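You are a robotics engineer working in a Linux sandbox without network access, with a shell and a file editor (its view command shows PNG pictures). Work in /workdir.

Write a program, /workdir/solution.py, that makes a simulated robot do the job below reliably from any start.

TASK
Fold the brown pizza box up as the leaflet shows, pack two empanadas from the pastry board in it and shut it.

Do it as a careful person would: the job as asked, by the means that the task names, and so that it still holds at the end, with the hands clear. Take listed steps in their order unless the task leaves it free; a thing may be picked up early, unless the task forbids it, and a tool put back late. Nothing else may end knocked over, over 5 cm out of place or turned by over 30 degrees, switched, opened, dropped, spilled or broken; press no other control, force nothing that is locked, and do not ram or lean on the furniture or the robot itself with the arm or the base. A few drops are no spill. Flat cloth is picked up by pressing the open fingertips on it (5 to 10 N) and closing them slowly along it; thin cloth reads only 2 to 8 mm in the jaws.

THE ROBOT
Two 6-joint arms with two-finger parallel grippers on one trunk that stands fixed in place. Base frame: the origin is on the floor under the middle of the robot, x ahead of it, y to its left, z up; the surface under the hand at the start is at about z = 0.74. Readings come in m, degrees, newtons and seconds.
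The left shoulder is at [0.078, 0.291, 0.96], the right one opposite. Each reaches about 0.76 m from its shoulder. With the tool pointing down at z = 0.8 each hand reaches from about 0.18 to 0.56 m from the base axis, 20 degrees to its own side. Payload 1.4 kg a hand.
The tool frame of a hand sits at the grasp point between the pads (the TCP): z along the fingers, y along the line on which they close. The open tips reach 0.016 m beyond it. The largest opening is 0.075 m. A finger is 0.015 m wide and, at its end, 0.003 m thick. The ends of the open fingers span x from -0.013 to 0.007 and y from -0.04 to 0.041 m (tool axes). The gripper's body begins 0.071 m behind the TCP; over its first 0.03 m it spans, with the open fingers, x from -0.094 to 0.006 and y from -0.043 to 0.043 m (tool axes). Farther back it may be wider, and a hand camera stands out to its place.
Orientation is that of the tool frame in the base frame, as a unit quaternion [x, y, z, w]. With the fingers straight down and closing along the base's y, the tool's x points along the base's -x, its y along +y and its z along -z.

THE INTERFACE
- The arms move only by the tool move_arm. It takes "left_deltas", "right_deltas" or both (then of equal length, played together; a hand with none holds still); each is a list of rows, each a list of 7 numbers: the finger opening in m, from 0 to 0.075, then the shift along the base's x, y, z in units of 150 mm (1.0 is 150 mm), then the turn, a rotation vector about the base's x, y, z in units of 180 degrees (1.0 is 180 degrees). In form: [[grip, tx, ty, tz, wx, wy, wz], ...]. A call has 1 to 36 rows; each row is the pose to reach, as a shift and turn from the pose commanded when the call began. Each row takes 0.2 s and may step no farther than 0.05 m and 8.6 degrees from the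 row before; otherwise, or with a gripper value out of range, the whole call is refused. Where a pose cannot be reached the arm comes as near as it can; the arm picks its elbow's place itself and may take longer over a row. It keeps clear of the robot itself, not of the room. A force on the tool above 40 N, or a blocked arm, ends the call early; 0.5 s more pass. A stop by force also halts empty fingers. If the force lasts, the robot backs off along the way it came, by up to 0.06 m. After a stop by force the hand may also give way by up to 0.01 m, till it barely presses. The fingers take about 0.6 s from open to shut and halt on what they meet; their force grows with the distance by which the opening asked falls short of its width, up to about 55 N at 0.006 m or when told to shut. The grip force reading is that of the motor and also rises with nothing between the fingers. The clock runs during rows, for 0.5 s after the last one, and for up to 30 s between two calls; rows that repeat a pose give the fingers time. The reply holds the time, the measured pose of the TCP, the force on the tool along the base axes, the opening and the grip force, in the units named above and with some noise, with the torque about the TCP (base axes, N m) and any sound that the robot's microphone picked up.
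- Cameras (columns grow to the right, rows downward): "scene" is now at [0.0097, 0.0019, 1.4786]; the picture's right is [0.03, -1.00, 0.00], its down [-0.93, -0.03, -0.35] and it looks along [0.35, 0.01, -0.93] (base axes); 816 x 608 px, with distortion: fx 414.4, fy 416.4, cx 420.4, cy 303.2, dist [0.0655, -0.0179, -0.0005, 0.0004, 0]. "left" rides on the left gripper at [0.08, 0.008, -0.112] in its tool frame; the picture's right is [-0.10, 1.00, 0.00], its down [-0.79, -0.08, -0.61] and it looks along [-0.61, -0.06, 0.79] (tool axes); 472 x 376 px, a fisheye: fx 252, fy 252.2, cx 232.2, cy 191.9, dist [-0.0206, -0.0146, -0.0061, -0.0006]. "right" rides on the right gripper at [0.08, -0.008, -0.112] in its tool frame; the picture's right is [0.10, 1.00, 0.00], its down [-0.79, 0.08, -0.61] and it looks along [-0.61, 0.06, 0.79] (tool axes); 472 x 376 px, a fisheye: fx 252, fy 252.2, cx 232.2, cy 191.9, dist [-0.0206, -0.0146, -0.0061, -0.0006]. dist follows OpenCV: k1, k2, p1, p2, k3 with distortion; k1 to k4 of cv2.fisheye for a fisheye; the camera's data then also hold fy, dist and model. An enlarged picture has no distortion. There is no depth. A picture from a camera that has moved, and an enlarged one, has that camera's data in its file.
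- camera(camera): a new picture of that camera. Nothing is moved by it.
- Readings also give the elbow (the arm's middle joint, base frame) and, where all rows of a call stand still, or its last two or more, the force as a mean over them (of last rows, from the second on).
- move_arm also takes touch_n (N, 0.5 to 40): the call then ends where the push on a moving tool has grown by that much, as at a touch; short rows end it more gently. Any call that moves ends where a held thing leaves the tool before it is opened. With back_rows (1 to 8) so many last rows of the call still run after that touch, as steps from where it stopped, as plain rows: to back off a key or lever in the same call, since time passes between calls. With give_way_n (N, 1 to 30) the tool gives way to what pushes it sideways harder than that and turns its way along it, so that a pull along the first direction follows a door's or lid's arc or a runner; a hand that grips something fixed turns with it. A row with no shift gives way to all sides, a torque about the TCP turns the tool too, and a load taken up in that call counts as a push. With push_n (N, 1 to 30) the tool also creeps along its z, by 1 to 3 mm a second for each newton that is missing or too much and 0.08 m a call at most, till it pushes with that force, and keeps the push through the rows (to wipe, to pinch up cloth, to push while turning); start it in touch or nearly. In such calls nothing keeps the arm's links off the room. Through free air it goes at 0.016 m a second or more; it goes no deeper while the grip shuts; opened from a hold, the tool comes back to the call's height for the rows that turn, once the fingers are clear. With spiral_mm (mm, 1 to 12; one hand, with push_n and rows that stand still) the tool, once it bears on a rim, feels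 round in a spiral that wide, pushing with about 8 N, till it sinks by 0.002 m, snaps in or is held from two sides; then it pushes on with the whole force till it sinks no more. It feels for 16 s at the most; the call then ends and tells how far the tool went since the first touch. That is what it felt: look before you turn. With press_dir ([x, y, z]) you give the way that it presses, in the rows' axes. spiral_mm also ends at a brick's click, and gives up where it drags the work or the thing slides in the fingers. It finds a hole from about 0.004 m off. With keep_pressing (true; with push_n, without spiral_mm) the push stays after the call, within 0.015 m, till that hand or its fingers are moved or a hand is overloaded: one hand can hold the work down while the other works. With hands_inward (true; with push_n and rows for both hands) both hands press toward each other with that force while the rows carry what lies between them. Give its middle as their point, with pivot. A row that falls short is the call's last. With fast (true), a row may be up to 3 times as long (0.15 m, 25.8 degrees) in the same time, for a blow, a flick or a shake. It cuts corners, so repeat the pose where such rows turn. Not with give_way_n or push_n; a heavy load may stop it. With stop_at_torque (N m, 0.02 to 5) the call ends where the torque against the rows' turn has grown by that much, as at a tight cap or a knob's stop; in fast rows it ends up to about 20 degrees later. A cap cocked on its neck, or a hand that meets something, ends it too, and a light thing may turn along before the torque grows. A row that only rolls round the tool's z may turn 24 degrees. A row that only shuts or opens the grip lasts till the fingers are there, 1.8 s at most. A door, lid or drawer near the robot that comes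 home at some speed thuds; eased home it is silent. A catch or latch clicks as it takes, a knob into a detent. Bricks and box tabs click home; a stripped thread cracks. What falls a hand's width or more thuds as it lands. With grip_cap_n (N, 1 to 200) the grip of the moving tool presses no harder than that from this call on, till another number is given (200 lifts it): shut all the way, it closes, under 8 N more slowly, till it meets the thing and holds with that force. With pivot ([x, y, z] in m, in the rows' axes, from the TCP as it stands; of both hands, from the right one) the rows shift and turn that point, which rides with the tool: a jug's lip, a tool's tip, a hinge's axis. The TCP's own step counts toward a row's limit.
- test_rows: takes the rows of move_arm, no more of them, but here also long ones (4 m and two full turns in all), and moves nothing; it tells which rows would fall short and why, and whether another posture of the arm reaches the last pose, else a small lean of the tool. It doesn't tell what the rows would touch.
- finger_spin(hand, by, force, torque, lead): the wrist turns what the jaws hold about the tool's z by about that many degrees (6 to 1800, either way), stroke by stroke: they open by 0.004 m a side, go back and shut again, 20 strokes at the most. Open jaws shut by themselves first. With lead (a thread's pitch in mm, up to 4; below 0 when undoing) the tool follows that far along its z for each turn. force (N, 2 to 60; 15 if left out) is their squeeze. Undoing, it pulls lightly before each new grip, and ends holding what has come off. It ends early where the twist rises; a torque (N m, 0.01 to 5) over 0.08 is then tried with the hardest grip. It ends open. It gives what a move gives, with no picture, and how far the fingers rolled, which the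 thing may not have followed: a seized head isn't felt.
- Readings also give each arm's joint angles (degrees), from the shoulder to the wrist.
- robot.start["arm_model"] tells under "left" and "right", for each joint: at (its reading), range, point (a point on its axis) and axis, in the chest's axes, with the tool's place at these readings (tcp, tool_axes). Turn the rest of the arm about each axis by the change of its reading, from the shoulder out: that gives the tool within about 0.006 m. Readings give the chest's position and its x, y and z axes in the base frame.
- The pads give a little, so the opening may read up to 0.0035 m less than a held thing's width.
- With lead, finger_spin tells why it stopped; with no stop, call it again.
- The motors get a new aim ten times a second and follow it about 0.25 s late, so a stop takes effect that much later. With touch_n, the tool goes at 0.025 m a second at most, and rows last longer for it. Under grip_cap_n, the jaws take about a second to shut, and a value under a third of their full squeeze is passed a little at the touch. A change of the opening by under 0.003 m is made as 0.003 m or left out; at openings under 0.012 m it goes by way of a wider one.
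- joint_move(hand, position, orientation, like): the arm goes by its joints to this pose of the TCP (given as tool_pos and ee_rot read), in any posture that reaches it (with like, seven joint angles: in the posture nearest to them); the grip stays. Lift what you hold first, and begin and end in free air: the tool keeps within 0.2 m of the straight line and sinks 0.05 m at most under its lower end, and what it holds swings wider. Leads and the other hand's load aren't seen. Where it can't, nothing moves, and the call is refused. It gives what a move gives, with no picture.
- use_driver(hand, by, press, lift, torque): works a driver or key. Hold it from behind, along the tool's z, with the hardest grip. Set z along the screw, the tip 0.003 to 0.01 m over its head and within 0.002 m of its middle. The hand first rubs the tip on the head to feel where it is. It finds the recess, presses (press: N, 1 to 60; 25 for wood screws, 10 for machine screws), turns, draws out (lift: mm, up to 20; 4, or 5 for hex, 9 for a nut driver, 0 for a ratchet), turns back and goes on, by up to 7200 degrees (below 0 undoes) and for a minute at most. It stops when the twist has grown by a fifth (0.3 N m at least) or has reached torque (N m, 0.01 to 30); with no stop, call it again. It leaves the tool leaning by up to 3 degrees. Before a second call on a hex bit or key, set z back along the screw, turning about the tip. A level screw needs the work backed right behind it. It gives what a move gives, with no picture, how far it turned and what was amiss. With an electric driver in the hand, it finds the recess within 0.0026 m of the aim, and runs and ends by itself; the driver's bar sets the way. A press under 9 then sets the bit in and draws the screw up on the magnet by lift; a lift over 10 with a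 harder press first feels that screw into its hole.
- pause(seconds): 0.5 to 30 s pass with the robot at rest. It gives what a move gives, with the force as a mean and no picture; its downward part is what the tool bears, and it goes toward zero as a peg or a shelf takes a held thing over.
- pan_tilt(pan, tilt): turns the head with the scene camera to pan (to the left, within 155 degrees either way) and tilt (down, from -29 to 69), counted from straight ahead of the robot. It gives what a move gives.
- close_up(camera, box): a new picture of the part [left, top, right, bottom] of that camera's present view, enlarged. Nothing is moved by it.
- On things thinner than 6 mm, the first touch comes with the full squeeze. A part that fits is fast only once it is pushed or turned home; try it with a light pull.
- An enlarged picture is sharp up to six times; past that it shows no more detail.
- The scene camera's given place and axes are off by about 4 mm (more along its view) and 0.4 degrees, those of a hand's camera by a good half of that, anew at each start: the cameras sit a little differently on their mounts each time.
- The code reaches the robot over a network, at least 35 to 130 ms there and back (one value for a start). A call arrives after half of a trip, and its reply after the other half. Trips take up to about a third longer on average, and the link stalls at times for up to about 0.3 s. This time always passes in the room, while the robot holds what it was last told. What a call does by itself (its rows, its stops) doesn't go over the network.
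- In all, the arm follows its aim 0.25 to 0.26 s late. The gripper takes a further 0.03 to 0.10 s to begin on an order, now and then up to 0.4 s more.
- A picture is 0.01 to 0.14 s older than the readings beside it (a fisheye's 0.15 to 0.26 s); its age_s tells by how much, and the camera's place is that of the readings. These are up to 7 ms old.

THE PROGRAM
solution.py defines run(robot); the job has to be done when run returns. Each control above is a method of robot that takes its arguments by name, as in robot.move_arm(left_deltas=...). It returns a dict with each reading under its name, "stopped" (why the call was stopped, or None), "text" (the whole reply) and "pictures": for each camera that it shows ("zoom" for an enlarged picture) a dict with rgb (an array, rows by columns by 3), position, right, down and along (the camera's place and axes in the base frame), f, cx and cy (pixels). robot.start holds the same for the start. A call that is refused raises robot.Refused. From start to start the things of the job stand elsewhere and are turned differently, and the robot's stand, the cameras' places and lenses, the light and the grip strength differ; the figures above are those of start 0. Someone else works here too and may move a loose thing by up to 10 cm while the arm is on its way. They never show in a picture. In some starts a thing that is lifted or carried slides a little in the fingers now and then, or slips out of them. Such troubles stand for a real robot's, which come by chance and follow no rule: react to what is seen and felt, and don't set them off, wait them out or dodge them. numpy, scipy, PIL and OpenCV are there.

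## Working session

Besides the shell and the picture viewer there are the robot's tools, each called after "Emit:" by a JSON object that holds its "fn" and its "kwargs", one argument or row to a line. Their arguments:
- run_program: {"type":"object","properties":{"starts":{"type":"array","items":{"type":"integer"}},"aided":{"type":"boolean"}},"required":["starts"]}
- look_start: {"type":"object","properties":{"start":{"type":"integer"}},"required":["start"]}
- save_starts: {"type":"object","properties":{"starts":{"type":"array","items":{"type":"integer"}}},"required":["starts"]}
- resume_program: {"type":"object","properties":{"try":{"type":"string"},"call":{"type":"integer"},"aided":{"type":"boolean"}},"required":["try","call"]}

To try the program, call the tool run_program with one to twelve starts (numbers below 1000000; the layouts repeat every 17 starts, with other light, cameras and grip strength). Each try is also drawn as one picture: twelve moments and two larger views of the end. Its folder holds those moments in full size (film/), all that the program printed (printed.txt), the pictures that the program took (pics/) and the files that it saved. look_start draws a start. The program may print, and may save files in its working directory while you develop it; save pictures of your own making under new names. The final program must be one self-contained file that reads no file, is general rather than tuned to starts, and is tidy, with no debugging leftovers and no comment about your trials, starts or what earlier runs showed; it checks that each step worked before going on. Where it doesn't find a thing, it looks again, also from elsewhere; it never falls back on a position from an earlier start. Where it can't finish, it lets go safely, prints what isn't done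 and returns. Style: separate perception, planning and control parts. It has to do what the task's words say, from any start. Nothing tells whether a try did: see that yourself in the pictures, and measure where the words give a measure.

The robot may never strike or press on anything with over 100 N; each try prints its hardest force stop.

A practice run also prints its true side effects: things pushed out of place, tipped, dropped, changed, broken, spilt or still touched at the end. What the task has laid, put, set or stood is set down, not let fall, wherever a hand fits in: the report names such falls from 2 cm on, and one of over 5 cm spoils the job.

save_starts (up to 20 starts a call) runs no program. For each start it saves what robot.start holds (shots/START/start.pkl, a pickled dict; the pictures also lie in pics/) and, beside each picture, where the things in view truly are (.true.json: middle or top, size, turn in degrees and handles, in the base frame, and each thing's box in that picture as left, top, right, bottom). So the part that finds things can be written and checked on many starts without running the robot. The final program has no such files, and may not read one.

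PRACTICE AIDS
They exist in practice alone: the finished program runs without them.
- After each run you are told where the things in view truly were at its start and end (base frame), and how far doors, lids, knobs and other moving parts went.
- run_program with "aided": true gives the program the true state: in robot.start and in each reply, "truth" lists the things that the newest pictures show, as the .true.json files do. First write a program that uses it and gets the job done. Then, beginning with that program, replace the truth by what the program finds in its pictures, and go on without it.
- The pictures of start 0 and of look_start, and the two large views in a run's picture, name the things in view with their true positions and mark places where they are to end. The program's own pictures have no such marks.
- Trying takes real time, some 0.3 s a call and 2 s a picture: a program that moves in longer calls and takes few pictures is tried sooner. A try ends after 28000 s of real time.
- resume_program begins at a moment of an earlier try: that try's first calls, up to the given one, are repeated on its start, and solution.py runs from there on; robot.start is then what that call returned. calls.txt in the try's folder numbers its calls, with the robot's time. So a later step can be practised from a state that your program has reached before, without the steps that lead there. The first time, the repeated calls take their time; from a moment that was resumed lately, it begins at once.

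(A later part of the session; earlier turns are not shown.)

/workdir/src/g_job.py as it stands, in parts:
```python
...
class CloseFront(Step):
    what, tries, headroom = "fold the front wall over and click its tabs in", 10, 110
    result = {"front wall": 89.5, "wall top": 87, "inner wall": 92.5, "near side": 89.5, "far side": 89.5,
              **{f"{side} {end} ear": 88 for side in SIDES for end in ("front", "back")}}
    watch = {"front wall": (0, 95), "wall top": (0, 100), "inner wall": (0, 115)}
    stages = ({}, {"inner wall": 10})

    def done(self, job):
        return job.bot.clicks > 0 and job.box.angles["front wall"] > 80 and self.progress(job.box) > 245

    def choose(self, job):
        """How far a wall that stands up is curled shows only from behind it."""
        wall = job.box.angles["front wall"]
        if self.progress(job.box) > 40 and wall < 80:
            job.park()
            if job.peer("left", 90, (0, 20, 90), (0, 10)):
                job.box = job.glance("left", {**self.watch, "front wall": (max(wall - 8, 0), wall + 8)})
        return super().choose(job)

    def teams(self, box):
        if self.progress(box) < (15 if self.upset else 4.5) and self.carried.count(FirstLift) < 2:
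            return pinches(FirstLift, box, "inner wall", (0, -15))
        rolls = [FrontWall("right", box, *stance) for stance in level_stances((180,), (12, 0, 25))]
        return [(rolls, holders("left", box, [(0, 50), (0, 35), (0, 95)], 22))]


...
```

```bash
cd /workdir; n=$(grep -n "STEP fold the front wall" runs/103_start118/log.txt | head -1 | cut -d: -f1); sed -n "$n,\$p" runs/103_start118/log.txt | grep -v "PIN" | sed 's/FBE=[0-9]* //g; s/NBE=[0-9]* //g; s/fold the front wall over and click its tabs in//' | cut -c1-170 | head -110
```

```text
412 526s STEP  box [376.  153.   -4.4] FFE=90 FS=82 NFE=86 NS=82 TRUE FFE=88 FS=81 NFE=85 NS=82 |375,157,-4
412 526s strokes (FirstLift(right, 180, [-10.   0.]),)
415 531s GLANCE RIGHT [374.2 151.5  -3.7]  err[-0.8 -5.5  0.3]
417 533s    FirstLift r tip [  -0.9 -135.9    2.9] goal [   0 -137    8] F [0 0 0] R4 o75  |375,157,-4
423 537s    FirstLift r tip [   2.1 -139.4    2.9] goal [   0 -143    1] F [  0   0 -12] R12 o64  |375,154,-4
425 545s    FirstLift r tip [  -0.2 -137.6    0.3] goal [   0 -139    2] F [  0   0 -27] R29 o60 WT=1 |375,153,-4
425 545s SETBACK  the right hand cannot reach
430 552s LOOK [376.  149.5  -4.3] W:0/? WT:2/? IW:0/? err[ 1.  -3.5 -0.3]
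431 552s empanadas [(([ 411. , -138.5]), (754.0), 126), (([ 334.5, -192. ]), (754.0), 116)] TRUE [(([ 333., -188.,  769.]), 117), (([ 410., -136.,  769.]), 129)]
431 552s STEP  box [376.  149.5  -4.3] FFE=90 FS=82 IW=0 NFE=86 NS=82 WT=2 TRUE FFE=88 FS=81 NFE=85 NS=82 WT=1 |375,153,-4
431 552s strokes (FirstLift(left, 180, [-10.   0.]),)
434 557s GLANCE LEFT [375.8 148.   -4.2]  err[ 0.8 -5.  -0.2]
436 559s    FirstLift l tip [  -1.4 -137.3    7.5] goal [   0 -137    9] F [0 0 0] R3 o75  |375,153,-4
442 563s    FirstLift l tip [   0.3 -140.6    2.7] goal [   0 -143    1] F [  0   0 -12] R15 o64  |375,150,-4
444 572s    FirstLift l tip [   1.9 -142.2    5. ] goal [   0 -141    2] F [  0   0 -27] R23 o60  |375,150,-4
446 574s    FirstLift l tip [   1.2 -138.8   13.4] goal [   0 -138   15] F [  0   0 -24] R19 o36  |375,152,-4
448 577s    FirstLift l tip [   2.6 -150.8   72.9] goal [   0 -150   70] F [0 0 0] R4 o75  |375,155,-4
451 581s LOOK [375.8 151.   -4.1] W:0/? WT:0/? IW:0/? err[ 0.8 -4.  -0.1]
451 581s STEP  box [375.8 151.   -4.1] FFE=90 FS=82 NFE=86 NS=82 WT=0 TRUE FFE=88 FS=81 NFE=85 NS=82 |375,155,-4
451 581s strokes (FirstLift(left, 180, [-0.  0.]),)
454 585s GLANCE LEFT [376.1 149.3  -4.1]  err[ 1.1 -5.7 -0.1]
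456 587s    FirstLift l tip [ -17.2 -133.5    6.5] goal [ -15 -137    8] F [0 0 0] R5 o75  |375,155,-4
462 592s    FirstLift l tip [ -14.3 -141.3    2.2] goal [ -15 -143    1] F [  0   0 -12] R16 o64  |375,152,-4
464 599s    FirstLift l tip [ -11.1 -142.8    4.9] goal [ -15 -142    2] F [  0   0 -26] R23 o59  |375,151,-4
466 601s    FirstLift l tip [ -10.5 -134.9   15.1] goal [ -15 -139   15] F [  0   0 -23] R21 o42  |375,152,-4
468 604s    FirstLift l tip [ -16.1 -150.9   70.8] goal [ -15 -151   70] F [0 0 0] R4 o75  |376,153,-4
471 608s LOOK [376.8 149.   -4.5] W:1/? WT:0/? IW:0/? err[ 0.8 -4.  -0.5]
471 608s STEP  box [376.8 149.   -4.5] FFE=90 FS=82 W=1 NFE=86 NS=82 TRUE FFE=88 FS=82 NFE=85 NS=82 |376,153,-4
471 608s strokes (FrontWall(right, 180, [-25.   0.]), Hold(left, 135, [ 0. 25.]))
474 612s GLANCE LEFT [375.8 148.8  -4.2]  err[-0.2 -4.2 -0.2]
476 615s    Hold l tip [ 1.  95.7  3.4] goal [ 0 95  3] F [  0   0 -22] R26 o0  |376,153,-4
479 618s GLANCE RIGHT [377.  147.5  -4.1]  err[ 1.  -5.5 -0.1]
481 620s    FrontWall r tip [   2.  -180.1   10.4] goal [   0 -183    9] F [0 0 0] R3 o0 roll-0  |376,153,-4
485 624s    FrontWall r tip [   0.2 -169.9    1.9] goal [   0 -172    0] F [0 5 0] R10 o0 roll0  |376,153,-4
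487 626s    FrontWall r tip [   1.2 -165.9   30.8] goal [   0 -158   35] F [ 0  4 -1] R7 o0 roll2 BW=3 W=5 IW=3 WT=4 |376,153,-4 tilt3.0
489 627s    FrontWall r tip [   4.1 -121.1   64.9] goal [   0 -135   61] F [ 0  3 -1] R7 o0 roll-2  |376,153,-4
489 627s SETBACK  the fingers slipped off the wall
498 639s LOOK [376.8 149.   -4.5] W:1/? WT:2/? IW:0/? err[ 0.8 -4.  -0.5]
499 639s empanadas [(([ 411. , -138.5]), (754.0), 126), (([ 334.5, -192.5]), (754.0), 116)] TRUE [(([ 333., -188.,  769.]), 117), (([ 410., -136.,  769.]), 129)]
499 639s STEP  box [376.8 149.   -4.5] FFE=90 FS=82 W=1 IW=0 NFE=86 NS=82 WT=2 TRUE FFE=88 FS=82 NFE=85 NS=82 |376,153,-4
499 639s strokes (FirstLift(right, 180, [-10.   0.]),)
502 644s GLANCE RIGHT [376.2 148.5  -3.9]  err[ 0.2 -4.5  0.1]
504 646s    FirstLift r tip [  -0.6 -138.4    7.3] goal [   0 -137    9] F [0 0 0] R4 o75  |376,153,-4
510 650s    FirstLift r tip [   1. -140.    3.] goal [   0 -143    1] F [  0   0 -12] R11 o64  |376,150,-4
512 658s    FirstLift r tip [  -1.2 -139.     0.5] goal [   0 -140    2] F [  0   0 -27] R28 o61 WT=1 |376,149,-4
514 660s    FirstLift r tip [   3.8 -130.7   17.9] goal [   0 -135   16] F [  0   0 -24] R28 o52 FFE=88 IW=21 WT=16 |376,149,-4
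516 661s STOP stopped in row 2 (right hand): the force on the tool passed its limit at 52 N (the readings are from after the stop); the commanded pose is now the measured
516 661s SETBACK  stopped in row 2 (right hand): the force on the tool passed its limit at 52 N (the readings are from after the stop); the commanded pose is now the meas
521 667s LOOK [379.5 152.8  -3.9] W:0/? WT:4/? IW:2/? err[ 0.5 -4.2  0.1]
522 667s empanadas [(([ 411. , -138.5]), (754.0), 126), (([ 334.5, -192.5]), (754.0), 118)] TRUE [(([ 333., -188.,  769.]), 117), (([ 410., -136.,  769.]), 129)]
522 667s STEP  box [379.5 152.8  -3.9] FFE=90 FS=82 W=0 IW=2 NFE=86 NS=82 WT=4 TRUE FFE=88 FS=82 IW=4 NFE=85 NS=82 WT=1 |379,157,-4
522 667s strokes (FirstLift(right, 180, [-20.   0.]),)
525 672s GLANCE RIGHT [381.8 152.2  -3.8]  err[ 2.8 -4.8  0.2]
527 674s    FirstLift r tip [   0.7 -137.1    9.9] goal [   0 -137   10] F [0 0 0] R4 o75 FFE=88 IW=4 WT=1 |379,157,-4
529 676s    FirstLift r tip [   1.7 -139.5    4.1] goal [   0 -143    1] F [  0   0 -12] R11 o63  |379,153,-4
531 684s    FirstLift r tip [  -0.7 -137.6    1.7] goal [   0 -140    2] F [  0   0 -27] R28 o61 WT=2 |379,153,-4
533 686s    FirstLift r tip [   0.8 -137.1   15.5] goal [   0 -133   16] F [  0   0 -24] R25 o49 IW=26 WT=16 |379,153,-4
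535 689s    FirstLift r tip [   2.6 -144.    69.8] goal [   0 -144   70] F [0 0 0] R10 o75 IW=7 NFE=85 WT=2 |379,154,-4
538 693s LOOK [379.5 150.2  -4.1] W:1/? WT:4/? IW:4/? err[ 0.5 -3.8 -0.1]
538 693s STEP  box [379.5 150.2  -4.1] FFE=90 FS=82 W=1 IW=4 NFE=86 NS=82 WT=4 TRUE FFE=88 FS=82 IW=7 NFE=85 NS=82 WT=2 |379,154,-4
538 693s strokes (FrontWall(right, 180, [-25.   0.]), Hold(left, 180, [ 0. 10.]))
541 697s GLANCE LEFT [378.9 150.8  -4.4]  err[-0.1 -3.2 -0.4]
543 699s    Hold l tip [ 2.4 95.1  3.4] goal [ 0 95  3] F [  0   0 -22] R25 o0  |379,154,-4
546 703s GLANCE RIGHT [380.5 149.   -4.2]  err[ 1.5 -5.  -0.2]
548 705s    FrontWall r tip [   3.3 -182.9   10.2] goal [   0 -182    9] F [0 0 0] R4 o0 roll0  |379,154,-4
552 708s    FrontWall r tip [   0.9 -170.3    2. ] goal [   0 -171    0] F [0 5 0] R12 o0 roll1  |379,154,-4
554 710s    FrontWall r tip [   1.6 -159.9   35.1] goal [   0 -158   35] F [ 0  4 -1] R7 o0 roll1 W=10 IW=18 WT=12 |379,154,-4
556 712s    FrontWall r tip [   0.8 -147.8   59.9] goal [   0 -135   61] F [ 0  3 -1] R12 o0 roll3 BW=4 W=15 IW=22 WT=15 |379,154,-4 tilt4.0
558 714s    FrontWall r tip [  4.5 -80.6  81.3] goal [  0 -83  79] F [ 0  2 -1] R12 o0 roll-0 W=78 IW=16 NFE=87 WT=11 |379,154,-4
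560 715s    FrontWall r tip [  4.8 -59.9  84.3] goal [  0 -68  81] F [ 0  3 -1] R14 o0 roll-1 BW=2 FFE=92 W=91 NFE=91 |379,154,-4 tilt2.0
562 716s    FrontWall r tip [  4.  -64.3  74.1] goal [  0 -66  72] F [ 0  3 -2] R6 o20 roll0 FFE=105 W=92 IW=23 NFE=105 WT=18 |379,154,-4
564 717s    FrontWall r tip [  4.6 -61.3  63.9] goal [  0 -68  62] F [ 0  1 -4] R6 o40 roll-1 FFE=108 IW=25 NFE=106 WT=39 |379,154,-4
566 719s    FrontWall r tip [  4.6 -63.7  58.7] goal [  0 -71  57] F [ 0 -1 -4] R11 o46 roll-1 FFE=98 W=91 NFE=98 WT=51 |379,154,-4
568 720s    FrontWall r tip [  3.3 -65.1  52.3] goal [  0 -70  51] F [ 0  1 -4] R9 o52 roll-1 FFE=100 IW=31 NFE=100 WT=52 |379,154,-4
570 721s    FrontWall r tip [  3.2 -65.2  47.9] goal [  0 -68  43] F [ 0  1 -5] R11 o52 roll-1 IW=41 WT=51 |379,154,-4
572 722s    FrontWall r tip [  3.6 -64.7  39.1] goal [  0 -66  33] F [ 0 -1 -5] R12 o46 roll0 FFE=96 FS=83 IW=66 NFE=95 NS=83 WT=46 |379,154,-4
574 724s    FrontWall r tip [  3.6 -65.3  21.1] goal [  0 -68  14] F [ 0 -4 -1] R9 o26 roll-0 FFE=89 FS=86 W=88 IW=97 NFE=89 NS=86 WT=52 |379,154,-4
576 727s    FrontWall r tip [  4.1 -72.2  20.4] goal [  0 -73  16] F [ 0 -2  1] R9 o8 roll0 FFE=90 FS=88 W=91 IW=121 NFE=90 NS=88 WT=58 |379,154,-4
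578 728s    FrontWall r tip [  3.7 -71.6  22.1] goal [  0 -74  17] F [ 0 -2 -3] R9 o9 roll4 IW=120 WT=60 |379,154,-4 tilt1.0
580 730s    FrontWall r tip [  3.4 -71.3  20.6] goal [  0 -75  17] F [  0  -2 -12] R15 o11 roll8 IW=117 WT=62 |379,154,-4
582 732s    FrontWall r tip [  3.5 -70.7  20.7] goal [  0 -76  18] F [  0  -2 -18] R21 o13 roll12 IW=116 WT=63 |379,154,-4
584 733s    FrontWall r tip [  3.3 -71.7  19.5] goal [  0 -77  19] F [  0  -2 -22] R24 o14 roll15 WT=64 |379,154,-4
586 735s    FrontWall r tip [  5.4 -70.3  19.9] goal [  0 -78  20] F [  0  -2 -24] R27 o16 roll18 IW=116 |379,154,-4
588 737s    FrontWall r tip [  7.7 -72.4  21. ] goal [  0 -78  20] F [ 0 -2 -6] R12 o16 roll18  |379,154,-4
590 738s    FrontWall r tip [  4.5 -74.4  21.2] goal [  0 -76  18] F [ 0 -2 -3] R13 o16 roll13 IW=117 WT=61 |379,154,-4
592 740s    FrontWall r tip [  1.4 -65.   21.8] goal [  0 -73  16] F [0 0 0] R9 o34 roll-2 FFE=89 W=86 IW=94 NFE=89 WT=49 |379,154,-4
594 742s    FrontWall r tip [  1.6 -66.9  29.3] goal [  0 -73  24] F [0 0 0] R4 o22 roll-1 BW=1 W=88 IW=102 |379,154,-4 tilt1.0
596 744s    FrontWall r tip [  1.9 -70.1  30.4] goal [  0 -73  24] F [ 0 -2  0] R3 o10 roll-1 W=90 IW=120 WT=55 |379,154,-4 tilt1.0
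598 746s    FrontWall r tip [  0.5 -71.7  20.7] goal [  0 -73  20] F [ 0 -2 -4] R8 o10 roll-1 FFE=90 NFE=90 WT=58 |379,154,-4
600 748s    FrontWall r tip [  0.4 -72.4  18.6] goal [  0 -73  16] F [ 0 -2  1] R9 o8 roll-0 WT=59 |379,154,-4
602 749s    FrontWall r tip [ -0.2 -71.   24.9] goal [  0 -74  17] F [ 0 -2 -3] R8 o9 roll4 BW=2 IW=119 WT=60 |379,154,-4 tilt2.0
604 750s    FrontWall r tip [  0.  -71.5  19. ] goal [  0 -75  17] F [  0  -2 -12] R16 o11 roll8 IW=112 NS=88 WT=68 |379,154,-4
606 752s    FrontWall r tip [ -1.1 -71.6  18. ] goal [  0 -76  18] F [  0  -2 -18] R20 o12 roll11 FS=88 IW=106 WT=75 |379,154,-4
608 753s    FrontWall r tip [ -0.7 -71.   18.6] goal [  0 -77  19] F [  0  -2 -22] R25 o14 roll14 IW=101 WT=79 |379,154,-4
610 754s    FrontWall r tip [  0.5 -70.6  16.9] goal [  0 -78  20] F [  0  -2 -24] R25 o16 roll18  |379,154,-4
612 756s    FrontWall r tip [  2.3 -72.6  19. ] goal [  0 -78  20] F [ 0 -2 -6] R7 o16 roll18  |379,154,-4
614 758s STOP stopped in row 5 (right hand): the held thing left the tool; the commanded pose is now the measured one
616 759s    FrontWall r tip [  0.5 -75.2  16.4] goal [  1 -75  16] F [0 0 0] R1 o15 roll13 IW=102 WT=78 |379,154,-4
618 762s    FrontWall r tip [  0.5 -74.1  16.5] goal [  0 -73  16] F [0 0 0] R9 o34 roll-0 W=90 IW=103 WT=76 |379,154,-4
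620 763s    FrontWall r tip [  1.9 -72.1  27.5] goal [  0 -73  24] F [0 0 0] R4 o24 roll-0  |379,154,-4
622 765s    FrontWall r tip [  1.2 -71.7  28.5] goal [  0 -73  24] F [ 0 -2  0] R6 o10 roll-0  |379,154,-4
624 767s    FrontWall r tip [  0.  -72.2  23.1] goal [  0 -73  20] F [ 0 -2 -4] R11 o10 roll-0 IW=104 |379,154,-4
626 768s    FrontWall r tip [ -0.6 -72.3  14.8] goal [  0 -73  20] F [ 0 -2 -8] R10 o10 roll-1  |379,154,-4
628 770s    FrontWall r tip [  0.2 -72.9  14.7] goal [  0 -73  16] F [ 0 -2  1] R9 o9 roll-0 BW=1 IW=105 |379,154,-4 tilt1.0
630 771s    FrontWall r tip [  0.3 -71.7  20.7] goal [  0 -74  17] F [ 0 -2 -3] R6 o9 roll4 BW=3 W=91 |379,154,-4 tilt3.0
632 773s    FrontWall r tip [ -0.6 -71.2  17.3] goal [  0 -75  17] F [  0  -2 -12] R15 o10 roll8 BW=2 IW=103 WT=78 |379,154,-4 tilt2.0
634 774s    FrontWall r tip [ -1.  -71.1  13.3] goal [  0 -76  18] F [  0  -2 -18] R21 o14 roll11 IW=99 WT=82 |379,154,-4
636 775s    FrontWall r tip [ -1.3 -71.8  13.1] goal [  0 -77  19] F [  0  -2 -22] R23 o16 roll15 IW=98 NS=89 WT=83 |379,154,-4
638 777s    FrontWall r tip [  0.2 -70.6  13.4] goal [  0 -78  20] F [  0  -2 -24] R25 o18 roll18 FS=89 |379,154,-4
640 778s    FrontWall r tip [  0.9 -73.4  13.3] goal [  0 -78  20] F [ 0 -2 -6] R11 o18 roll18  |379,154,-4
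```

```bash
cd /workdir; sed -n '/^class FrontWall/,/^class RaiseLid/p' src/e_strokes.py; grep -n "click" src/d_control.py
```

```text
class FrontWall(Stroke):
    """Rolls the front wall up and the inner wall over it, and presses its tabs into their slots."""

    touches = ("front wall", "wall top", "inner wall")
    INNER = np.array([0, 1])
    MIDDLE = -73        # of the finished wall
    SPAN = 91           # from the floor's crease to the free edge
    GRIP = 16           # how high the fingertips pinch the doubled wall

    def on(self, v, z, opening=0, force=(0, 0), rows=0):
        return self.at((0, v, z), opening, self.INNER, (0, *force), rows)

    def astride(self, z, opening, rows=0):
        return self.at((0, self.MIDDLE, z), opening, rows=rows)

    def pinching(self, z, rows, press=0, roll=0, opening=10, torque=0):
        """Rolled, the inner fingertip takes the inner wall's foot out to the slots and down."""
        return self.at((0, self.MIDDLE + 5, z), opening + 0.5 * roll, self.INNER, (0, -1.5, -press), rows, (0, roll), SHUT,
                       torque=(-torque, 0, 0))

    def under_edge(self, angle, inward, onward, under):
        c, s = cos_sin(angle)
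        return self.on(-HALF_V - self.SPAN * c, self.SPAN * s - under, 0,
                       (inward * c + onward * s, onward * c - inward * s), 2)

    def behind(self, wall, push, opening=0, roll=0, up=0, off=0, rows=3):
        """The outer finger behind the top of a wall that leans out."""
        c, s = cos_sin(wall)
        return self.at((0, -HALF_V - WALL * c - 2 - off, WALL * s + up), opening, -self.INNER, (0, push, 0), rows, (0, roll))

    def over(self, angle, opening, force, pull=0, radius=31):
        """The inner finger on the inner wall, which is curled by `angle`; a pull bends the wall's top first."""
        (c, s), (half_c, half_s) = cos_sin(angle), cos_sin(angle / 2)
        v, z = WALL_TOP * half_s + radius * s - 3 * c, WALL + WALL_TOP * half_c + radius * c + 2 * s
        return self.on(v - HALF_V, z + CARD / 2, opening, (force * c + pull * s, pull * c - force * s), 3)

    def edge(self):
        return self.box.local(self.box.corners()["inner wall"][2:].mean(0))[1:]

    def keys(self):
        wall, *curls = (self.box.angles[name] for name in self.touches)
        v = min(self.box.local(self.box.corners()[name])[:, 1].min() for name in self.touches) - 15
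        first = ([self.on(v, 0), self.over(0, 0, 4)] if wall + sum(curls) < 60
                 else [self.behind(angle, 4, 40, -26, -11) for angle in (wall, 90)])
        return [self.on(v, max(85, self.edge()[1] + 25)), *first, self.over(105, 52, 5), self.astride(14, 34),
                self.pinching(self.GRIP, 0, 18, 17, torque=900), self.astride(90, WIDEST)]

    def run(self, bot):
        wall, *curls = (self.box.angles[name] for name in self.touches)
        if wall + sum(curls) < 60:
            self.raise_by_edge(bot)
            self.roll_over(bot, 0)
        elif wall < 80 or sum(curls) < 160:
            self.raise_again(bot, wall, sum(curls))
        else:
            self.go(bot, self.astride(70, 46), self.astride(27, 46))
        clicks = bot.clicks + 2
        for attempt, squeeze in enumerate((30, 52, 52)):
            if attempt or not 10 < self.where(bot)[2] < 24:
                self.slide_down(bot)
            self.seat_tabs(bot, clicks, squeeze)
            if bot.clicks >= clicks:
                break
        self.go(bot, self.astride(20, 44, 3), self.astride(90, 44))

    def raise_by_edge(self, bot):
        v, z = self.edge()
        reached, z = np.degrees(atan2(z, -HALF_V - v)), max(z - 12, 0)
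        self.go(bot, self.on(v - 14, z + 9))
        bot.settle(self.hand, 1)
        self.go(bot, self.on(v - 14, z, 0, (0, -1.5), 3), self.on(v - 3, z, 0, (2.5, -1.5), 3),
                self.on(v - 3, z, 0, (5 if reached < 15 else 2, 0), 3))
        if reached < 15 and self.where(bot)[1] > v + 15:
            raise Setback("the fingers slid over the edge")
        for part in (((10, 5, 1.2, 6), (18, 5, 1.2, 6), (27, 4, 1.2, 6)), ((38, 3, 1.6, 7), (50, 2, 1.6, 9))):
            if part[-1][0] > reached + 3:
                self.go(bot, *(self.under_edge(*row) for row in part if row[0] > reached + 3))
                if self.where(bot)[1] > 9 - HALF_V - self.SPAN * cos_sin(part[-1][0])[0]:
                    raise Setback("the fingers slipped off the wall")
        self.go(bot, *(self.under_edge(angle, 1, 2, 12) for angle in (62, 74, 86)))

    def raise_again(self, bot, wall, curl):
        """An inner wall that is well curled gives no hold: one finger raises the wall, then the other comes down."""
        hand = (40, -26, -11) if curl > 70 else (0, 0, 0)
        start = self.behind(wall, 0, *hand, off=12 + max(0, 42 * cos_sin(wall + curl)[0]), rows=0)
        self.go(bot, replace(start, tcp=start.tcp + 45 * Z), start)
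        if curl > 70:
            self.go(bot, *(self.behind(angle, 4, *hand) for angle in np.linspace(wall, 90, 4)))
            self.go(bot, self.behind(90, 3.5, 31, -12, -13, rows=5), self.behind(90, 2, 30, 0, -19, rows=5))
        else:
            self.go(bot, *(self.behind(angle, 3, up=(angle - wall) / 6) for angle in np.linspace(wall, 90, 4)))
            self.go(bot, self.over(curl + 10, 0, 3, 1, 12), self.over(curl + 25, 10, 3.4, 0.8, 22))
            self.roll_over(bot, curl + 30)

    def roll_over(self, bot, curl):
        """A wall that leans in swings the ears under the inner wall; easing it outward lets them back."""
        for row in ((20, 0, 3.5), (45, 20, 3.4, 0.2, 28), (68, 40, 3.7, -0.5, 28), (78, 46, 3.7, -1.5, 26),
                    (90, 52, 4.1, 0.5, 28), (105, 52, 4.4, 1.8, 29), (122, 46, 4.6, 1.3, 31)):
            if row[0] > curl:
                self.go(bot, self.over(*row))
        for pull in (-2.5, -4, None):
            if self.where(bot)[2] < 43:
                break
            if pull is None:
                raise Setback("the inner wall does not go down")
            self.go(bot, self.over(85, 46, 2, pull, 26), self.over(105, 46, 4.4, pull / 2, 28), self.over(122, 46, 4.6))
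        self.go(bot, self.over(140, 36, 4.7, 0.7, 33), self.over(160, 26, 4, 0, 35))

    def slide_down(self, bot):
        """Takes the doubled wall lightly near its top and slides down to where it is to be pinched."""
        self.go(bot, self.astride(24, 24), speed=40)
        self.go(bot, self.pinching(24, 10), cap=7)
        for press in (4, 8, 13, 18):
            if self.where(bot)[2] > self.GRIP + 7:
                self.go(bot, self.pinching(self.GRIP + 4, 3, press))

    def seat_tabs(self, bot, clicks, squeeze):
        """Rolls a step past the clicks; the grip is eased before the hand rolls back, or it would draw the tabs out."""
        z, arm = self.GRIP, bot.arms[self.hand]
        for cap in (squeeze, max(squeeze, 45)):
            self.go(bot, self.pinching(z, 3, -1, opening=14), self.pinching(z, 5, -1), cap=cap)
            if arm.opening < 10.5:
                break
        if arm.opening < 5:
            raise Setback("the wall is not between the fingers")
        rolled = 0
        with suppress(NoWay):
            for roll, press in ((5, 3), (9, 12), (13, 18), (17, 22), (21, 24), (25, 24)):
                seated = bot.clicks >= clicks
                self.go(bot, self.pinching(z, 3, press, roll, torque=30 * squeeze))
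                rolled = roll
                if seated:
                    break
        self.go(bot, self.pinching(z, 3, 6, rolled, torque=30 * squeeze))
        self.go(bot, self.pinching(z, 4, 3, 0.7 * rolled), cap=6)
        self.go(bot, self.astride(z, 20, 5), self.astride(z, 34, 4))


class RaiseLid(Stroke):
201:        self.clicks = 0
212:        self.clicks += sum(line.count("click") for line in reply["text"].splitlines() if line.startswith("heard"))
```

```bash
cd /workdir; n=$(grep -n "^640 " runs/103_start118/log.txt | head -1 | cut -d: -f1); sed -n "$n,\$p" runs/103_start118/log.txt | grep -v "PIN" | sed 's/FBE=[0-9]* //g; s/NBE=[0-9]* //g; s/fold the front wall over and click its tabs in//' | grep "WT\|heard\|STEP\|SETB\|strokes" | cut -c1-170 | head -50; grep -c "heard\|HEARD" runs/103_start118/log.txt; grep -i "heard" runs/103_start10[45]/log.txt | head; sed -n '/^class Bot/,$p' src/d_control.py
```

```text
646 784s    FrontWall r tip [  0.7 -75.1  16.7] goal [  0 -73  16] F [0 0 0] R9 o34 roll0 W=89 WT=81 |379,154,-4
657 798s LOOK [379.5 150.2  -4. ] W:90/? WT:76/? IW:114/? err[ 0.5 -3.8 -0. ]
657 798s STEP  box [379.5 150.2  -4. ] FFE=88 FS=90 W=90 IW=114 NFE=88 NS=90 WT=76 TRUE FFE=90 FS=89 W=89 IW=98 NFE=90 NS=89 WT=81 |379,154,-4
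657 798s strokes (FrontWall(right, 180, [-25.   0.]), Hold(left, 180, [ 0. 10.]))
677 820s    FrontWall r tip [  1.7 -74.8  19.5] goal [  0 -75  17] F [  0  -1 -12] R15 o12 roll9 IW=99 WT=82 |379,154,-4
679 822s    FrontWall r tip [  0.9 -73.9  19.7] goal [  0 -76  18] F [  0  -1 -18] R20 o13 roll12 IW=98 WT=83 |379,154,-4
687 829s    FrontWall r tip [  2.2 -76.9  21.2] goal [  0 -76  18] F [ 0 -1 -3] R12 o14 roll13 IW=100 WT=81 |379,154,-4
689 831s    FrontWall r tip [  1.6 -73.   16.8] goal [  0 -73  16] F [0 0 0] R9 o34 roll-0 W=90 IW=100 WT=78 |379,154,-4
699 841s    FrontWall r tip [ -0.  -73.3  26.2] goal [  0 -74  17] F [ 0 -1 -3] R9 o9 roll4 BW=2 W=91 WT=80 |379,154,-4 tilt2.0
701 842s    FrontWall r tip [ -0.1 -74.3  20.9] goal [  0 -75  17] F [  0  -1 -12] R15 o11 roll8 IW=96 WT=85 |379,154,-4
703 843s    FrontWall r tip [ -0.4 -74.7  19.8] goal [  0 -76  18] F [  0  -1 -18] R21 o13 roll12 IW=91 WT=89 |379,154,-4
705 844s    FrontWall r tip [ -0.4 -73.9  20.3] goal [  0 -77  19] F [  0  -1 -22] R25 o14 roll15 IW=90 WT=91 |379,154,-4
711 849s    FrontWall r tip [  1.8 -77.6  21.2] goal [  0 -76  18] F [ 0 -1 -3] R8 o14 roll13 IW=92 WT=89 |379,154,-4
713 851s    FrontWall r tip [  1.6 -73.4  16.2] goal [  0 -73  16] F [0 0 0] R11 o34 roll-0 W=89 IW=93 WT=86 |379,154,-4
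725 861s    FrontWall r tip [ -0.  -73.9  27.1] goal [  0 -74  17] F [ 0 -1 -3] R9 o9 roll5 BW=2 W=91 IW=93 WT=87 |379,154,-4 tilt2.0
727 862s    FrontWall r tip [ -0.5 -74.2  22.2] goal [  0 -75  17] F [  0  -1 -12] R17 o11 roll8 IW=88 WT=93 |379,154,-4
729 864s    FrontWall r tip [ -0.3 -75.1  20.9] goal [  0 -76  18] F [  0  -1 -18] R22 o12 roll12 IW=86 WT=94 |379,154,-4
737 870s    FrontWall r tip [  1.5 -77.3  21.3] goal [  0 -76  18] F [ 0 -1 -3] R12 o15 roll13 IW=88 WT=92 |379,154,-4
739 872s    FrontWall r tip [  1.9 -71.7  17.2] goal [  0 -73  16] F [0 0 0] R12 o34 roll-0 W=89 IW=90 WT=89 |379,154,-4
748 884s LOOK [379.5 149.8  -4. ] W:90/? WT:82/? IW:108/? err[ 0.5 -4.2 -0. ]
748 884s STEP  box [379.5 149.8  -4. ] FFE=88 FS=90 W=90 IW=108 NFE=88 NS=90 WT=82 TRUE FFE=90 FS=90 W=89 IW=90 NFE=90 NS=90 WT=89 |379,154,-4
748 884s strokes (FrontWall(right, 180, [-25.   0.]), Hold(left, 135, [15. 25.]))
768 906s    FrontWall r tip [  2.2 -72.2  21.6] goal [  0 -75  17] F [  0  -2 -12] R16 o11 roll8 IW=90 WT=90 |379,153,-4
770 908s    FrontWall r tip [  2.4 -72.1  21.4] goal [  0 -76  18] F [  0  -2 -18] R20 o13 roll11 IW=89 WT=92 |379,153,-4
780 917s    FrontWall r tip [  2.  -72.6  17.3] goal [  0 -73  16] F [0 0 0] R9 o34 roll-0 W=89 IW=92 WT=88 |379,153,-4
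792 927s    FrontWall r tip [  0.5 -72.4  24.9] goal [  0 -74  17] F [ 0 -2 -3] R9 o9 roll4 BW=2 W=91 IW=92 WT=89 |379,153,-4 tilt2.0
794 929s    FrontWall r tip [ -0.2 -72.2  21.2] goal [  0 -75  17] F [  0  -2 -12] R16 o11 roll8 IW=86 WT=94 |379,153,-4
804 936s    FrontWall r tip [  1.4 -75.4  21.4] goal [  0 -76  18] F [ 0 -2 -3] R9 o14 roll13 IW=89 WT=92 |379,153,-4
806 938s    FrontWall r tip [  2.1 -73.   17.3] goal [  0 -73  16] F [0 0 0] R10 o34 roll-0 W=89 IW=90 WT=89 |379,153,-4
818 948s    FrontWall r tip [  0.3 -72.1  25.8] goal [  0 -74  17] F [ 0 -2 -3] R10 o9 roll4 BW=2 W=91 IW=89 WT=92 |379,153,-4 tilt2.0
820 950s    FrontWall r tip [  0.1 -72.2  22. ] goal [  0 -75  17] F [  0  -2 -12] R15 o11 roll8 IW=86 WT=94 |379,153,-4
830 957s    FrontWall r tip [  1.8 -75.4  21.4] goal [  0 -76  18] F [ 0 -2 -3] R14 o14 roll13 IW=87 WT=93 |379,153,-4
832 960s    FrontWall r tip [  1.6 -73.7  16.8] goal [  0 -73  16] F [0 0 0] R8 o34 roll-0 W=89 IW=89 WT=90 |379,153,-4
841 972s LOOK [379.5 149.5  -3.9] W:90/? WT:78/? IW:112/? err[ 0.5 -3.5  0.1]
841 972s STEP  box [379.5 149.5  -3.9] FFE=88 FS=90 W=90 IW=112 NFE=88 NS=90 WT=78 TRUE FFE=90 FS=90 W=89 IW=89 NFE=90 NS=90 WT=90 |379,153,-4
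841 972s strokes (FrontWall(right, 180, [-25.   0.]), Hold(left, 180, [ 0. 25.]))
861 994s    FrontWall r tip [  0.6 -74.6  20.2] goal [  0 -75  17] F [  0  -1 -12] R16 o12 roll8 IW=90 WT=91 |379,153,-4
863 996s    FrontWall r tip [  1.  -74.3  20.4] goal [  0 -76  18] F [  0  -1 -18] R21 o13 roll12 IW=89 WT=92 |379,153,-4
873 1005s    FrontWall r tip [  1.6 -71.9  17.2] goal [  0 -73  16] F [0 0 0] R11 o34 roll-0 W=89 IW=91 WT=88 |379,153,-4
889 1018s    FrontWall r tip [ -0.2 -74.3  26.5] goal [  0 -74  17] F [ 0 -1 -3] R9 o9 roll4 BW=1 IW=89 WT=92 |379,153,-4 tilt1.0
891 1019s    FrontWall r tip [ -0.4 -73.9  24.4] goal [  0 -75  17] F [  0  -1 -12] R18 o11 roll8 IW=86 WT=94 |379,153,-4
901 1026s    FrontWall r tip [  1.3 -77.6  21.5] goal [  0 -76  18] F [ 0 -1 -3] R4 o14 roll13 IW=87 WT=94 |379,153,-4
903 1029s    FrontWall r tip [  1.6 -73.4  16.3] goal [  0 -73  16] F [0 0 0] R12 o34 roll-0 W=89 IW=89 WT=90 |379,153,-4
915 1039s    FrontWall r tip [ -1.5 -74.2  24.9] goal [  0 -74  17] F [ 0 -1 -3] R9 o9 roll5 BW=2 IW=90 WT=91 |379,153,-4 tilt2.0
917 1040s    FrontWall r tip [ -2.  -74.3  20.7] goal [  0 -75  17] F [  0  -1 -12] R17 o11 roll8 IW=86 WT=94 |379,153,-4
927 1048s    FrontWall r tip [ -0.1 -77.   21.4] goal [  0 -76  18] F [ 0 -1 -3] R14 o15 roll13 IW=88 WT=93 |379,153,-4
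929 1050s    FrontWall r tip [  2.  -74.7  16.7] goal [  0 -73  16] F [0 0 0] R10 o34 roll0 W=89 IW=89 WT=90 |379,153,-4
938 1062s LOOK [379.5 148.8  -3.8] W:90/? WT:78/? IW:112/? err[ 0.5 -4.2  0.2]
938 1062s END TRUE FFE=90 FS=90 W=89 IW=89 NFE=90 NS=90 WT=90 |379,153,-4
0
runs/103_start104/log.txt:558 718s TEXT heard: click, click
runs/103_start105/log.txt:580 716s TEXT heard: click, click
class Bot:
    """Both arms, and the line to the robot."""

    def __init__(self, robot):
        self.robot = robot
        self.arms = {hand: Arm(hand, robot.start) for hand in HANDS}
        self.clicks = 0
        self.astray = set()     # the hands whose command is only roughly known

    def call(self, name, **arguments):
        try:
            reply = getattr(self.robot, name)(**arguments)
        except self.robot.Refused as refusal:
            raise NoWay(f"{name} was refused: {refusal}") from refusal
        if "left_tool_pos" in reply:
            for arm in self.arms.values():
                arm.read(reply)
        self.clicks += sum(line.count("click") for line in reply["text"].splitlines() if line.startswith("heard"))
        return reply

    def move(self, aims, speed=150, spin=25, cap=None):
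        """Takes each hand through its aims. False if something slipped from the fingers on the way."""
        return self.play({hand: self.arms[hand].path(aims[hand], speed, spin) for hand in aims}, cap)

    def play(self, paths, cap=None):
        before = {hand: (arm.goal, arm.sense) for hand, arm in self.arms.items()}
        commands = self._commands(paths)
        for first in range(0, len(next(iter(commands.values()))), 36):
            batch = {hand: poses[first:first + 36] for hand, poses in commands.items()}
            arguments = {f"{hand}_deltas": self._rows(hand, poses) for hand, poses in batch.items()}
            try:
                verdict = self.call("test_rows", **arguments)["text"]
                if "short" in verdict:
                    raise NoWay(verdict)
                reply = self.call("move_arm", **arguments, **({"grip_cap_n": cap} if cap else {}))
            except NoWay:
                for hand in paths:
                    arm = self.arms[hand]
                    arm.goal, arm.sense = before[hand] if first == 0 else ((arm.joints, *arm.goal[1:]), arm.sense)
                raise
            if reply["stopped"] or "short" in reply["text"]:
                return self._stopped(reply["stopped"], paths)
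            for hand, poses in batch.items():
                self.arms[hand].commanded = poses[-1]
        self._check_presses(paths)
        return True

    def settle(self, hand, rounds=3):
        arm = self.arms[hand]
        for _ in range(rounds):
            if arm.learn():
                self.play({hand: [arm.goal] * 2})

    def pin_down(self, hand):
        """Gives a hand in free air its command outright, if that is in doubt."""
        arm = self.arms[hand]
        tcp, axes, _ = arm.commanded
        if hand in self.astray or norm(arm.pose.tcp - arm.aim.tcp) > 18:
            note("PIN", hand, arm.pose.tcp - arm.aim.tcp)
            with suppress(NoWay):
                self.call("joint_move", hand=hand, position=(tcp / 1000).tolist(),
                          orientation=Rotation.from_matrix(axes).as_quat().tolist())
                self.astray.discard(hand)

    def _commands(self, paths):
        """The poses to ask for, as many for each hand, in steps that the robot accepts."""
        commands = {hand: [self.arms[hand].commanded] for hand in paths}
        for row in range(max(map(len, paths.values()))):
            steps = {hand: (commands[hand][-1], self.arms[hand].command(path[min(row, len(path) - 1)]))
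                     for hand, path in paths.items()}
            turns = {hand: to_rotvec(b[1] @ a[1].T) for hand, (a, b) in steps.items()}
            parts = 1 + int(max(max(norm(b[0] - a[0]) / 48, np.degrees(norm(turns[hand])) / 8.3)
                                for hand, (a, b) in steps.items()))
            for hand, (a, b) in steps.items():
                commands[hand] += [(a[0] + t * (b[0] - a[0]), from_rotvec(t * turns[hand]) @ a[1], b[2])
                                   for t in np.arange(1, parts + 1) / parts]
        return {hand: poses[1:] for hand, poses in commands.items()}

    def _rows(self, hand, poses):
        tcp, axes, _ = self.arms[hand].commanded
        return [[opening / 1000, *((p - tcp) / 150).tolist(), *(to_rotvec(r @ axes.T) / np.pi).tolist()]
                for p, r, opening in poses]

    def _check_presses(self, hands):
        hard = [hand for hand in hands if self.arms[hand].force > LASTING_FORCE + 1]
        if hard:
            note("hard", [self.arms[hand].force for hand in hard])
            self.call("pause", seconds=0.5)
            eased = [hand for hand in hard if self.arms[hand].force < LASTING_FORCE / 2]
            if eased:
                self._stopped(None, eased)

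    def _stopped(self, reason, paths):
        """A stop makes both hands' commands their measured poses; a row that falls short, only its own."""
        note("STOP", reason)
        pressing = {hand: [arm.goal] * 3 for hand, arm in self.arms.items()
                    if hand not in paths and arm.goal[2].any()}
        slipped = "held thing" in (reason or "")
        for hand in HANDS if reason else paths:
            arm = self.arms[hand]
            wanted, opening = arm.goal[1], np.clip(arm.opening, 0, WIDEST)
            arm.accept_pose(opening if slipped else SHUT if wanted == SHUT else max(wanted, opening))
            self.astray.add(hand)
        if not slipped:
            raise Setback(reason or "an arm did not follow")
        if pressing:
            self.play(pressing)
        return False
```

```bash
cd /workdir; for r in 103_start104 103_start110; do grep -B4 -A4 "heard" runs/$r/log.txt | sed 's/[FN][BF]E=[0-9]* //g; s/[FN]S=[0-9]* //g' | cut -c1-150; echo; done; for f in runs/{096,098,101,103}_*/log.txt; do s=$(grep "strokes (FrontWall" $f | tail -1 | sed 's/.*FrontWall(right, 180, //; s/), Hold.*//'); echo "$(basename $(dirname $f)) $s $(grep -A1 heard $f | grep FrontWall | head -2 | sed 's/.*tip//; s/goal.* o/o/; s/[FN][BF]E=[0-9]* //g; s/[FN]S=[0-9]* //g' | tr -s ' ' | tr '\n' ' ') seats $(grep -c 'FrontWall.*goal \[  0 -74  17\]' $f)"; done
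```

```text
550 711s    FrontWall r tip [  1.1 -72.8  18.5] goal [  0 -73  20] F [ 0 -2 -4] R11 o9 roll-0 IW=119 WT=60 |402,56,-6
552 714s    FrontWall r tip [  1.1 -72.6  17.8] goal [  0 -73  16] F [ 0 -2  1] R6 o8 roll-0  |402,56,-6
554 715s    FrontWall r tip [  1.  -72.3  22.3] goal [  0 -74  17] F [ 0 -2 -3] R8 o9 roll4 BW=2 IW=116 WT=64 |402,56,-6 tilt1.0
556 716s    FrontWall r tip [  1.3 -73.2  19.1] goal [  0 -75  17] F [  0  -2 -12] R16 o11 roll8 IW=109 WT=71 |402,56,-6
558 718s TEXT heard: click, click
558 718s    FrontWall r tip [  1.  -73.5  19.6] goal [  0 -76  18] F [  0  -2 -18] R22 o12 roll12 IW=101 WT=79 |402,56,-6
560 719s    FrontWall r tip [  0.3 -75.5  18.9] goal [  0 -77  19] F [  0  -2 -22] R26 o15 roll16 IW=99 WT=82 |402,56,-6
562 720s    FrontWall r tip [  0.8 -75.2  18.8] goal [  0 -77  19] F [ 0 -2 -6] R11 o15 roll17 IW=98 WT=82 |402,56,-6
564 722s STOP stopped in row 4 (right hand): the held thing left the tool; the commanded pose is now the measured one

532 668s    FrontWall r tip [  1.4 -66.7  17.7] goal [  0 -68  14] F [ 0 -4 -1] R9 o26 roll-0 IW=57 |439,96,-4
534 670s    FrontWall r tip [  0.7 -68.6  19.1] goal [  0 -73  16] F [ 0 -2  1] R8 o13 roll-1 BW=1 W=90 IW=99 WT=72 |439,96,-4 tilt1.0
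536 672s    FrontWall r tip [  0.6 -71.   17.3] goal [  0 -73  16] F [ 0 -2  1] R8 o9 roll-1 IW=109 |439,96,-4
538 674s    FrontWall r tip [  1.  -70.2  21.3] goal [  0 -74  17] F [ 0 -2 -3] R10 o9 roll4 BW=1 W=91 IW=106 WT=75 |439,96,-4 tilt1.0
540 675s TEXT heard: click, click
540 675s    FrontWall r tip [  0.6 -70.3  18.4] goal [  0 -75  17] F [  0  -2 -12] R17 o10 roll7 IW=100 WT=80 |439,96,-4
542 676s    FrontWall r tip [  1.  -70.7  18.8] goal [  0 -76  18] F [  0  -2 -18] R22 o12 roll11 IW=93 WT=87 |439,96,-4
544 677s    FrontWall r tip [  0.6 -72.   17.9] goal [  0 -76  18] F [ 0 -2 -6] R11 o13 roll11 |439,96,-4
546 679s    FrontWall r tip [  1.7 -73.   17.7] goal [  0 -75  17] F [ 0 -2 -3] R12 o13 roll8  |439,96,-4

096_start61 [-12.   0.]  [ -0. -73.6 15.7] o34 roll-0 IW=98 WT=81 |360,125,5  seats 1
096_start62 [-25.   0.]  [ -0.9 -70.1 21.1] o11 roll7 IW=100 WT=81 |368,147,16  seats 1
096_start63   seats 0
096_start64 [-25.   0.]  [ 5.3 -69.5 20.3] o12 roll10 IW=95 WT=86 |380,150,5  seats 1
096_start65   seats 0
096_start66 [-25.   0.]  [ 2.4 -72.9 19. ] o11 roll8 IW=101 WT=80 |385,127,-14  seats 1
096_start67 [-25.   0.]  [ 3. -72.8 19.4] o15 roll18 IW=101 WT=80 |354,159,6  seats 1
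096_start68 [-25.   0.]  [ 3.8 -73.2 21.3] o12 roll10 IW=98 WT=83 |300,184,36  seats 1
098_start70 [-12.   0.]  [ -0. -73.6 16.6] o12 roll9 IW=98 WT=83 |400,84,-5  seats 1
098_start72 [-12.   0.]  [ 2.7 -71.8 18.3] o11 roll8 IW=100 WT=81 |351,113,-5  seats 1
098_start73 [-25.   0.]  [ 3.7 -71.7 18.6] o11 roll7 IW=100 WT=81 |440,98,-14  seats 1
098_start74 [-25.   0.]  [ -0.9 -69.7 19.4] o10 roll7 IW=101 WT=80 |424,126,5  seats 1
098_start76 [-25.   0.]  [ 2.5 -72.1 17.6] o12 roll8 IW=99 WT=81 |445,92,-5  seats 1
098_start78 [-12.   0.]  [ 2. -70.2 18.8] o10 roll8 IW=100 WT=81 |354,124,5  seats 1
098_start79 [-25.   0.]  [ -1.8 -71.3 17.9] o11 roll7 IW=100 WT=80 |452,64,-5  seats 1
098_start80 [-25.   0.]  [ 1.5 -73.1 16.8] o12 roll8 IW=98 WT=82 |388,153,-4  seats 1
098_start82 [-25.   0.]  [ 2. -69.8 21.4] o10 roll7 IW=100 WT=81 |398,147,5  seats 2
098_start83 [-25.   0.]  [ 0.3 -76.9 19.8] o15 roll19 |392,119,-15  seats 2
098_start84 [-25.   0.]  [ 2.6 -71.5 19.8] o14 roll14 IW=96 WT=85 |366,151,-4  seats 1
098_start85 [-25.   0.]  [ 1.1 -73.5 20.1] o12 roll11 IW=98 WT=83 |313,197,26  seats 1
101_start100 [-25.   0.]  [ 5.5 -71.8 20.7] o11 roll8 IW=101 WT=80 |373,169,5  seats 1
101_start102 [-25.   0.]  [ 0.8 -73.9 20. ] o12 roll11 IW=97 WT=84 |310,202,26  seats 1
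101_start86 [-25.   0.]  [ 0.5 -72.9 15.8] o12 roll8 IW=99 WT=81 |374,172,25  seats 1
101_start88 [-25.   0.]  [ 0.9 -72.2 21.9] o10 roll7 IW=99 WT=81 |377,179,24  seats 1
101_start89 [-25.   0.]  [ 5.9 -73.3 15.2] o12 roll8 IW=100 WT=80 |366,141,-4  seats 1
101_start90 [-25.   0.]  [ 1.2 -69.8 17.8] o11 roll7 IW=100 WT=81 |435,113,-4  seats 1
101_start92 [-25.   0.]  [ 6.3 -71.2 21.1] o11 roll8 IW=98 WT=82 |385,117,-15  seats 1
101_start94 [-12.   0.]  [ 1.5 -74.8 21.7] o15 roll20 |362,86,-25  seats 2
101_start95 [-12.   0.]  [ 1.4 -72.6 18.5] o11 roll8 IW=99 WT=82 |356,123,5  seats 1
101_start97 [-25.   0.]  [ -1.6 -72.5 17.9] o10 roll7 IW=100 WT=80 |367,159,18  seats 1
101_start98 [-25.   0.]  [ 0.5 -70. 17.2] o11 roll8 IW=99 WT=81 |400,140,-4  seats 1
101_start99   seats 0
103_start103 [-12.   0.]  [ -1. -73.6 19.8] o11 roll8 IW=99 WT=82 |361,122,-5  seats 1
103_start104 [-12.   0.]  [ 1. -73.5 19.6] o12 roll12 IW=101 WT=79 |402,56,-6  seats 2
103_start105 [-25.   0.]  [ 2.5 -72.3 19.1] o11 roll8 IW=100 WT=80 |386,125,-5  seats 1
103_start106 [-12.   0.]  [ 0.7 -73.1 19.8] o11 roll8 IW=100 WT=80 |350,41,16  seats 1
103_start107 [-25.   0.]  [ 2.7 -70.9 20.9] o11 roll7 IW=101 WT=80 |434,89,-14  seats 1
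103_start108 [-25.   0.]  [ -2. -69.4 16.3] o12 roll10 IW=95 WT=85 |426,116,6  seats 1
103_start109 [-25.   0.]  [ 2.7 -72.3 15.8] o11 roll8 IW=100 WT=80 |400,119,-5  seats 1
103_start110 [-25.   0.]  [ 0.6 -70.3 18.4] o10 roll7 IW=100 WT=80 |439,96,-4  seats 1
103_start112 [-25.   0.]  [ 0.7 -70.4 18.2] o11 roll7 IW=100 WT=80 |369,125,6  seats 1
103_start114 [-25.   0.]  [ -1.1 -74.1 13.9] o12 roll8 IW=100 WT=80 |363,178,24  seats 1
103_start116 [-25.   0.]  [ 0.6 -72.5 18.8] o11 roll8 IW=100 WT=81 |399,152,5  seats 1
103_start118 [-25.   0.]  seats 12
```

```bash
cd /workdir; sed -n '606,618p' runs/103_start118/calls.txt | cut -c1-250; cat runs/*/log.txt | grep -o "heard.*" | sort | uniq -c; grep -n "TEXT" -B8 -A3 dev/hooks.py; grep -l "heard: click$" runs/*/log.txt
```

```text
606 751.8 s move_arm
607 751.9 s test_rows
608 753.1 s move_arm
609 753.1 s test_rows
610 754.3 s move_arm
611 754.4 s test_rows
612 755.7 s move_arm
613 755.8 s test_rows
614 758.0 s move_arm
615 758.1 s test_rows
616 759.3 s move_arm
617 759.4 s test_rows
618 761.7 s move_arm
     61 heard: click, click
40-    cpu = _time.process_time() - _S["cpu"]
41-    if cpu > 4:
42-        note(f"cpu {cpu:.1f}")
43-    reply = _call(self, name, **arguments)
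44-    _S["n"] += 1
45-    _take_truth(reply)
46-    for line in reply["text"].splitlines():
47-        if line.startswith("heard") or "short" in line:
48:            note("TEXT", line[:200])
49-    _S["cpu"] = _time.process_time()
50-    return reply
51-
```

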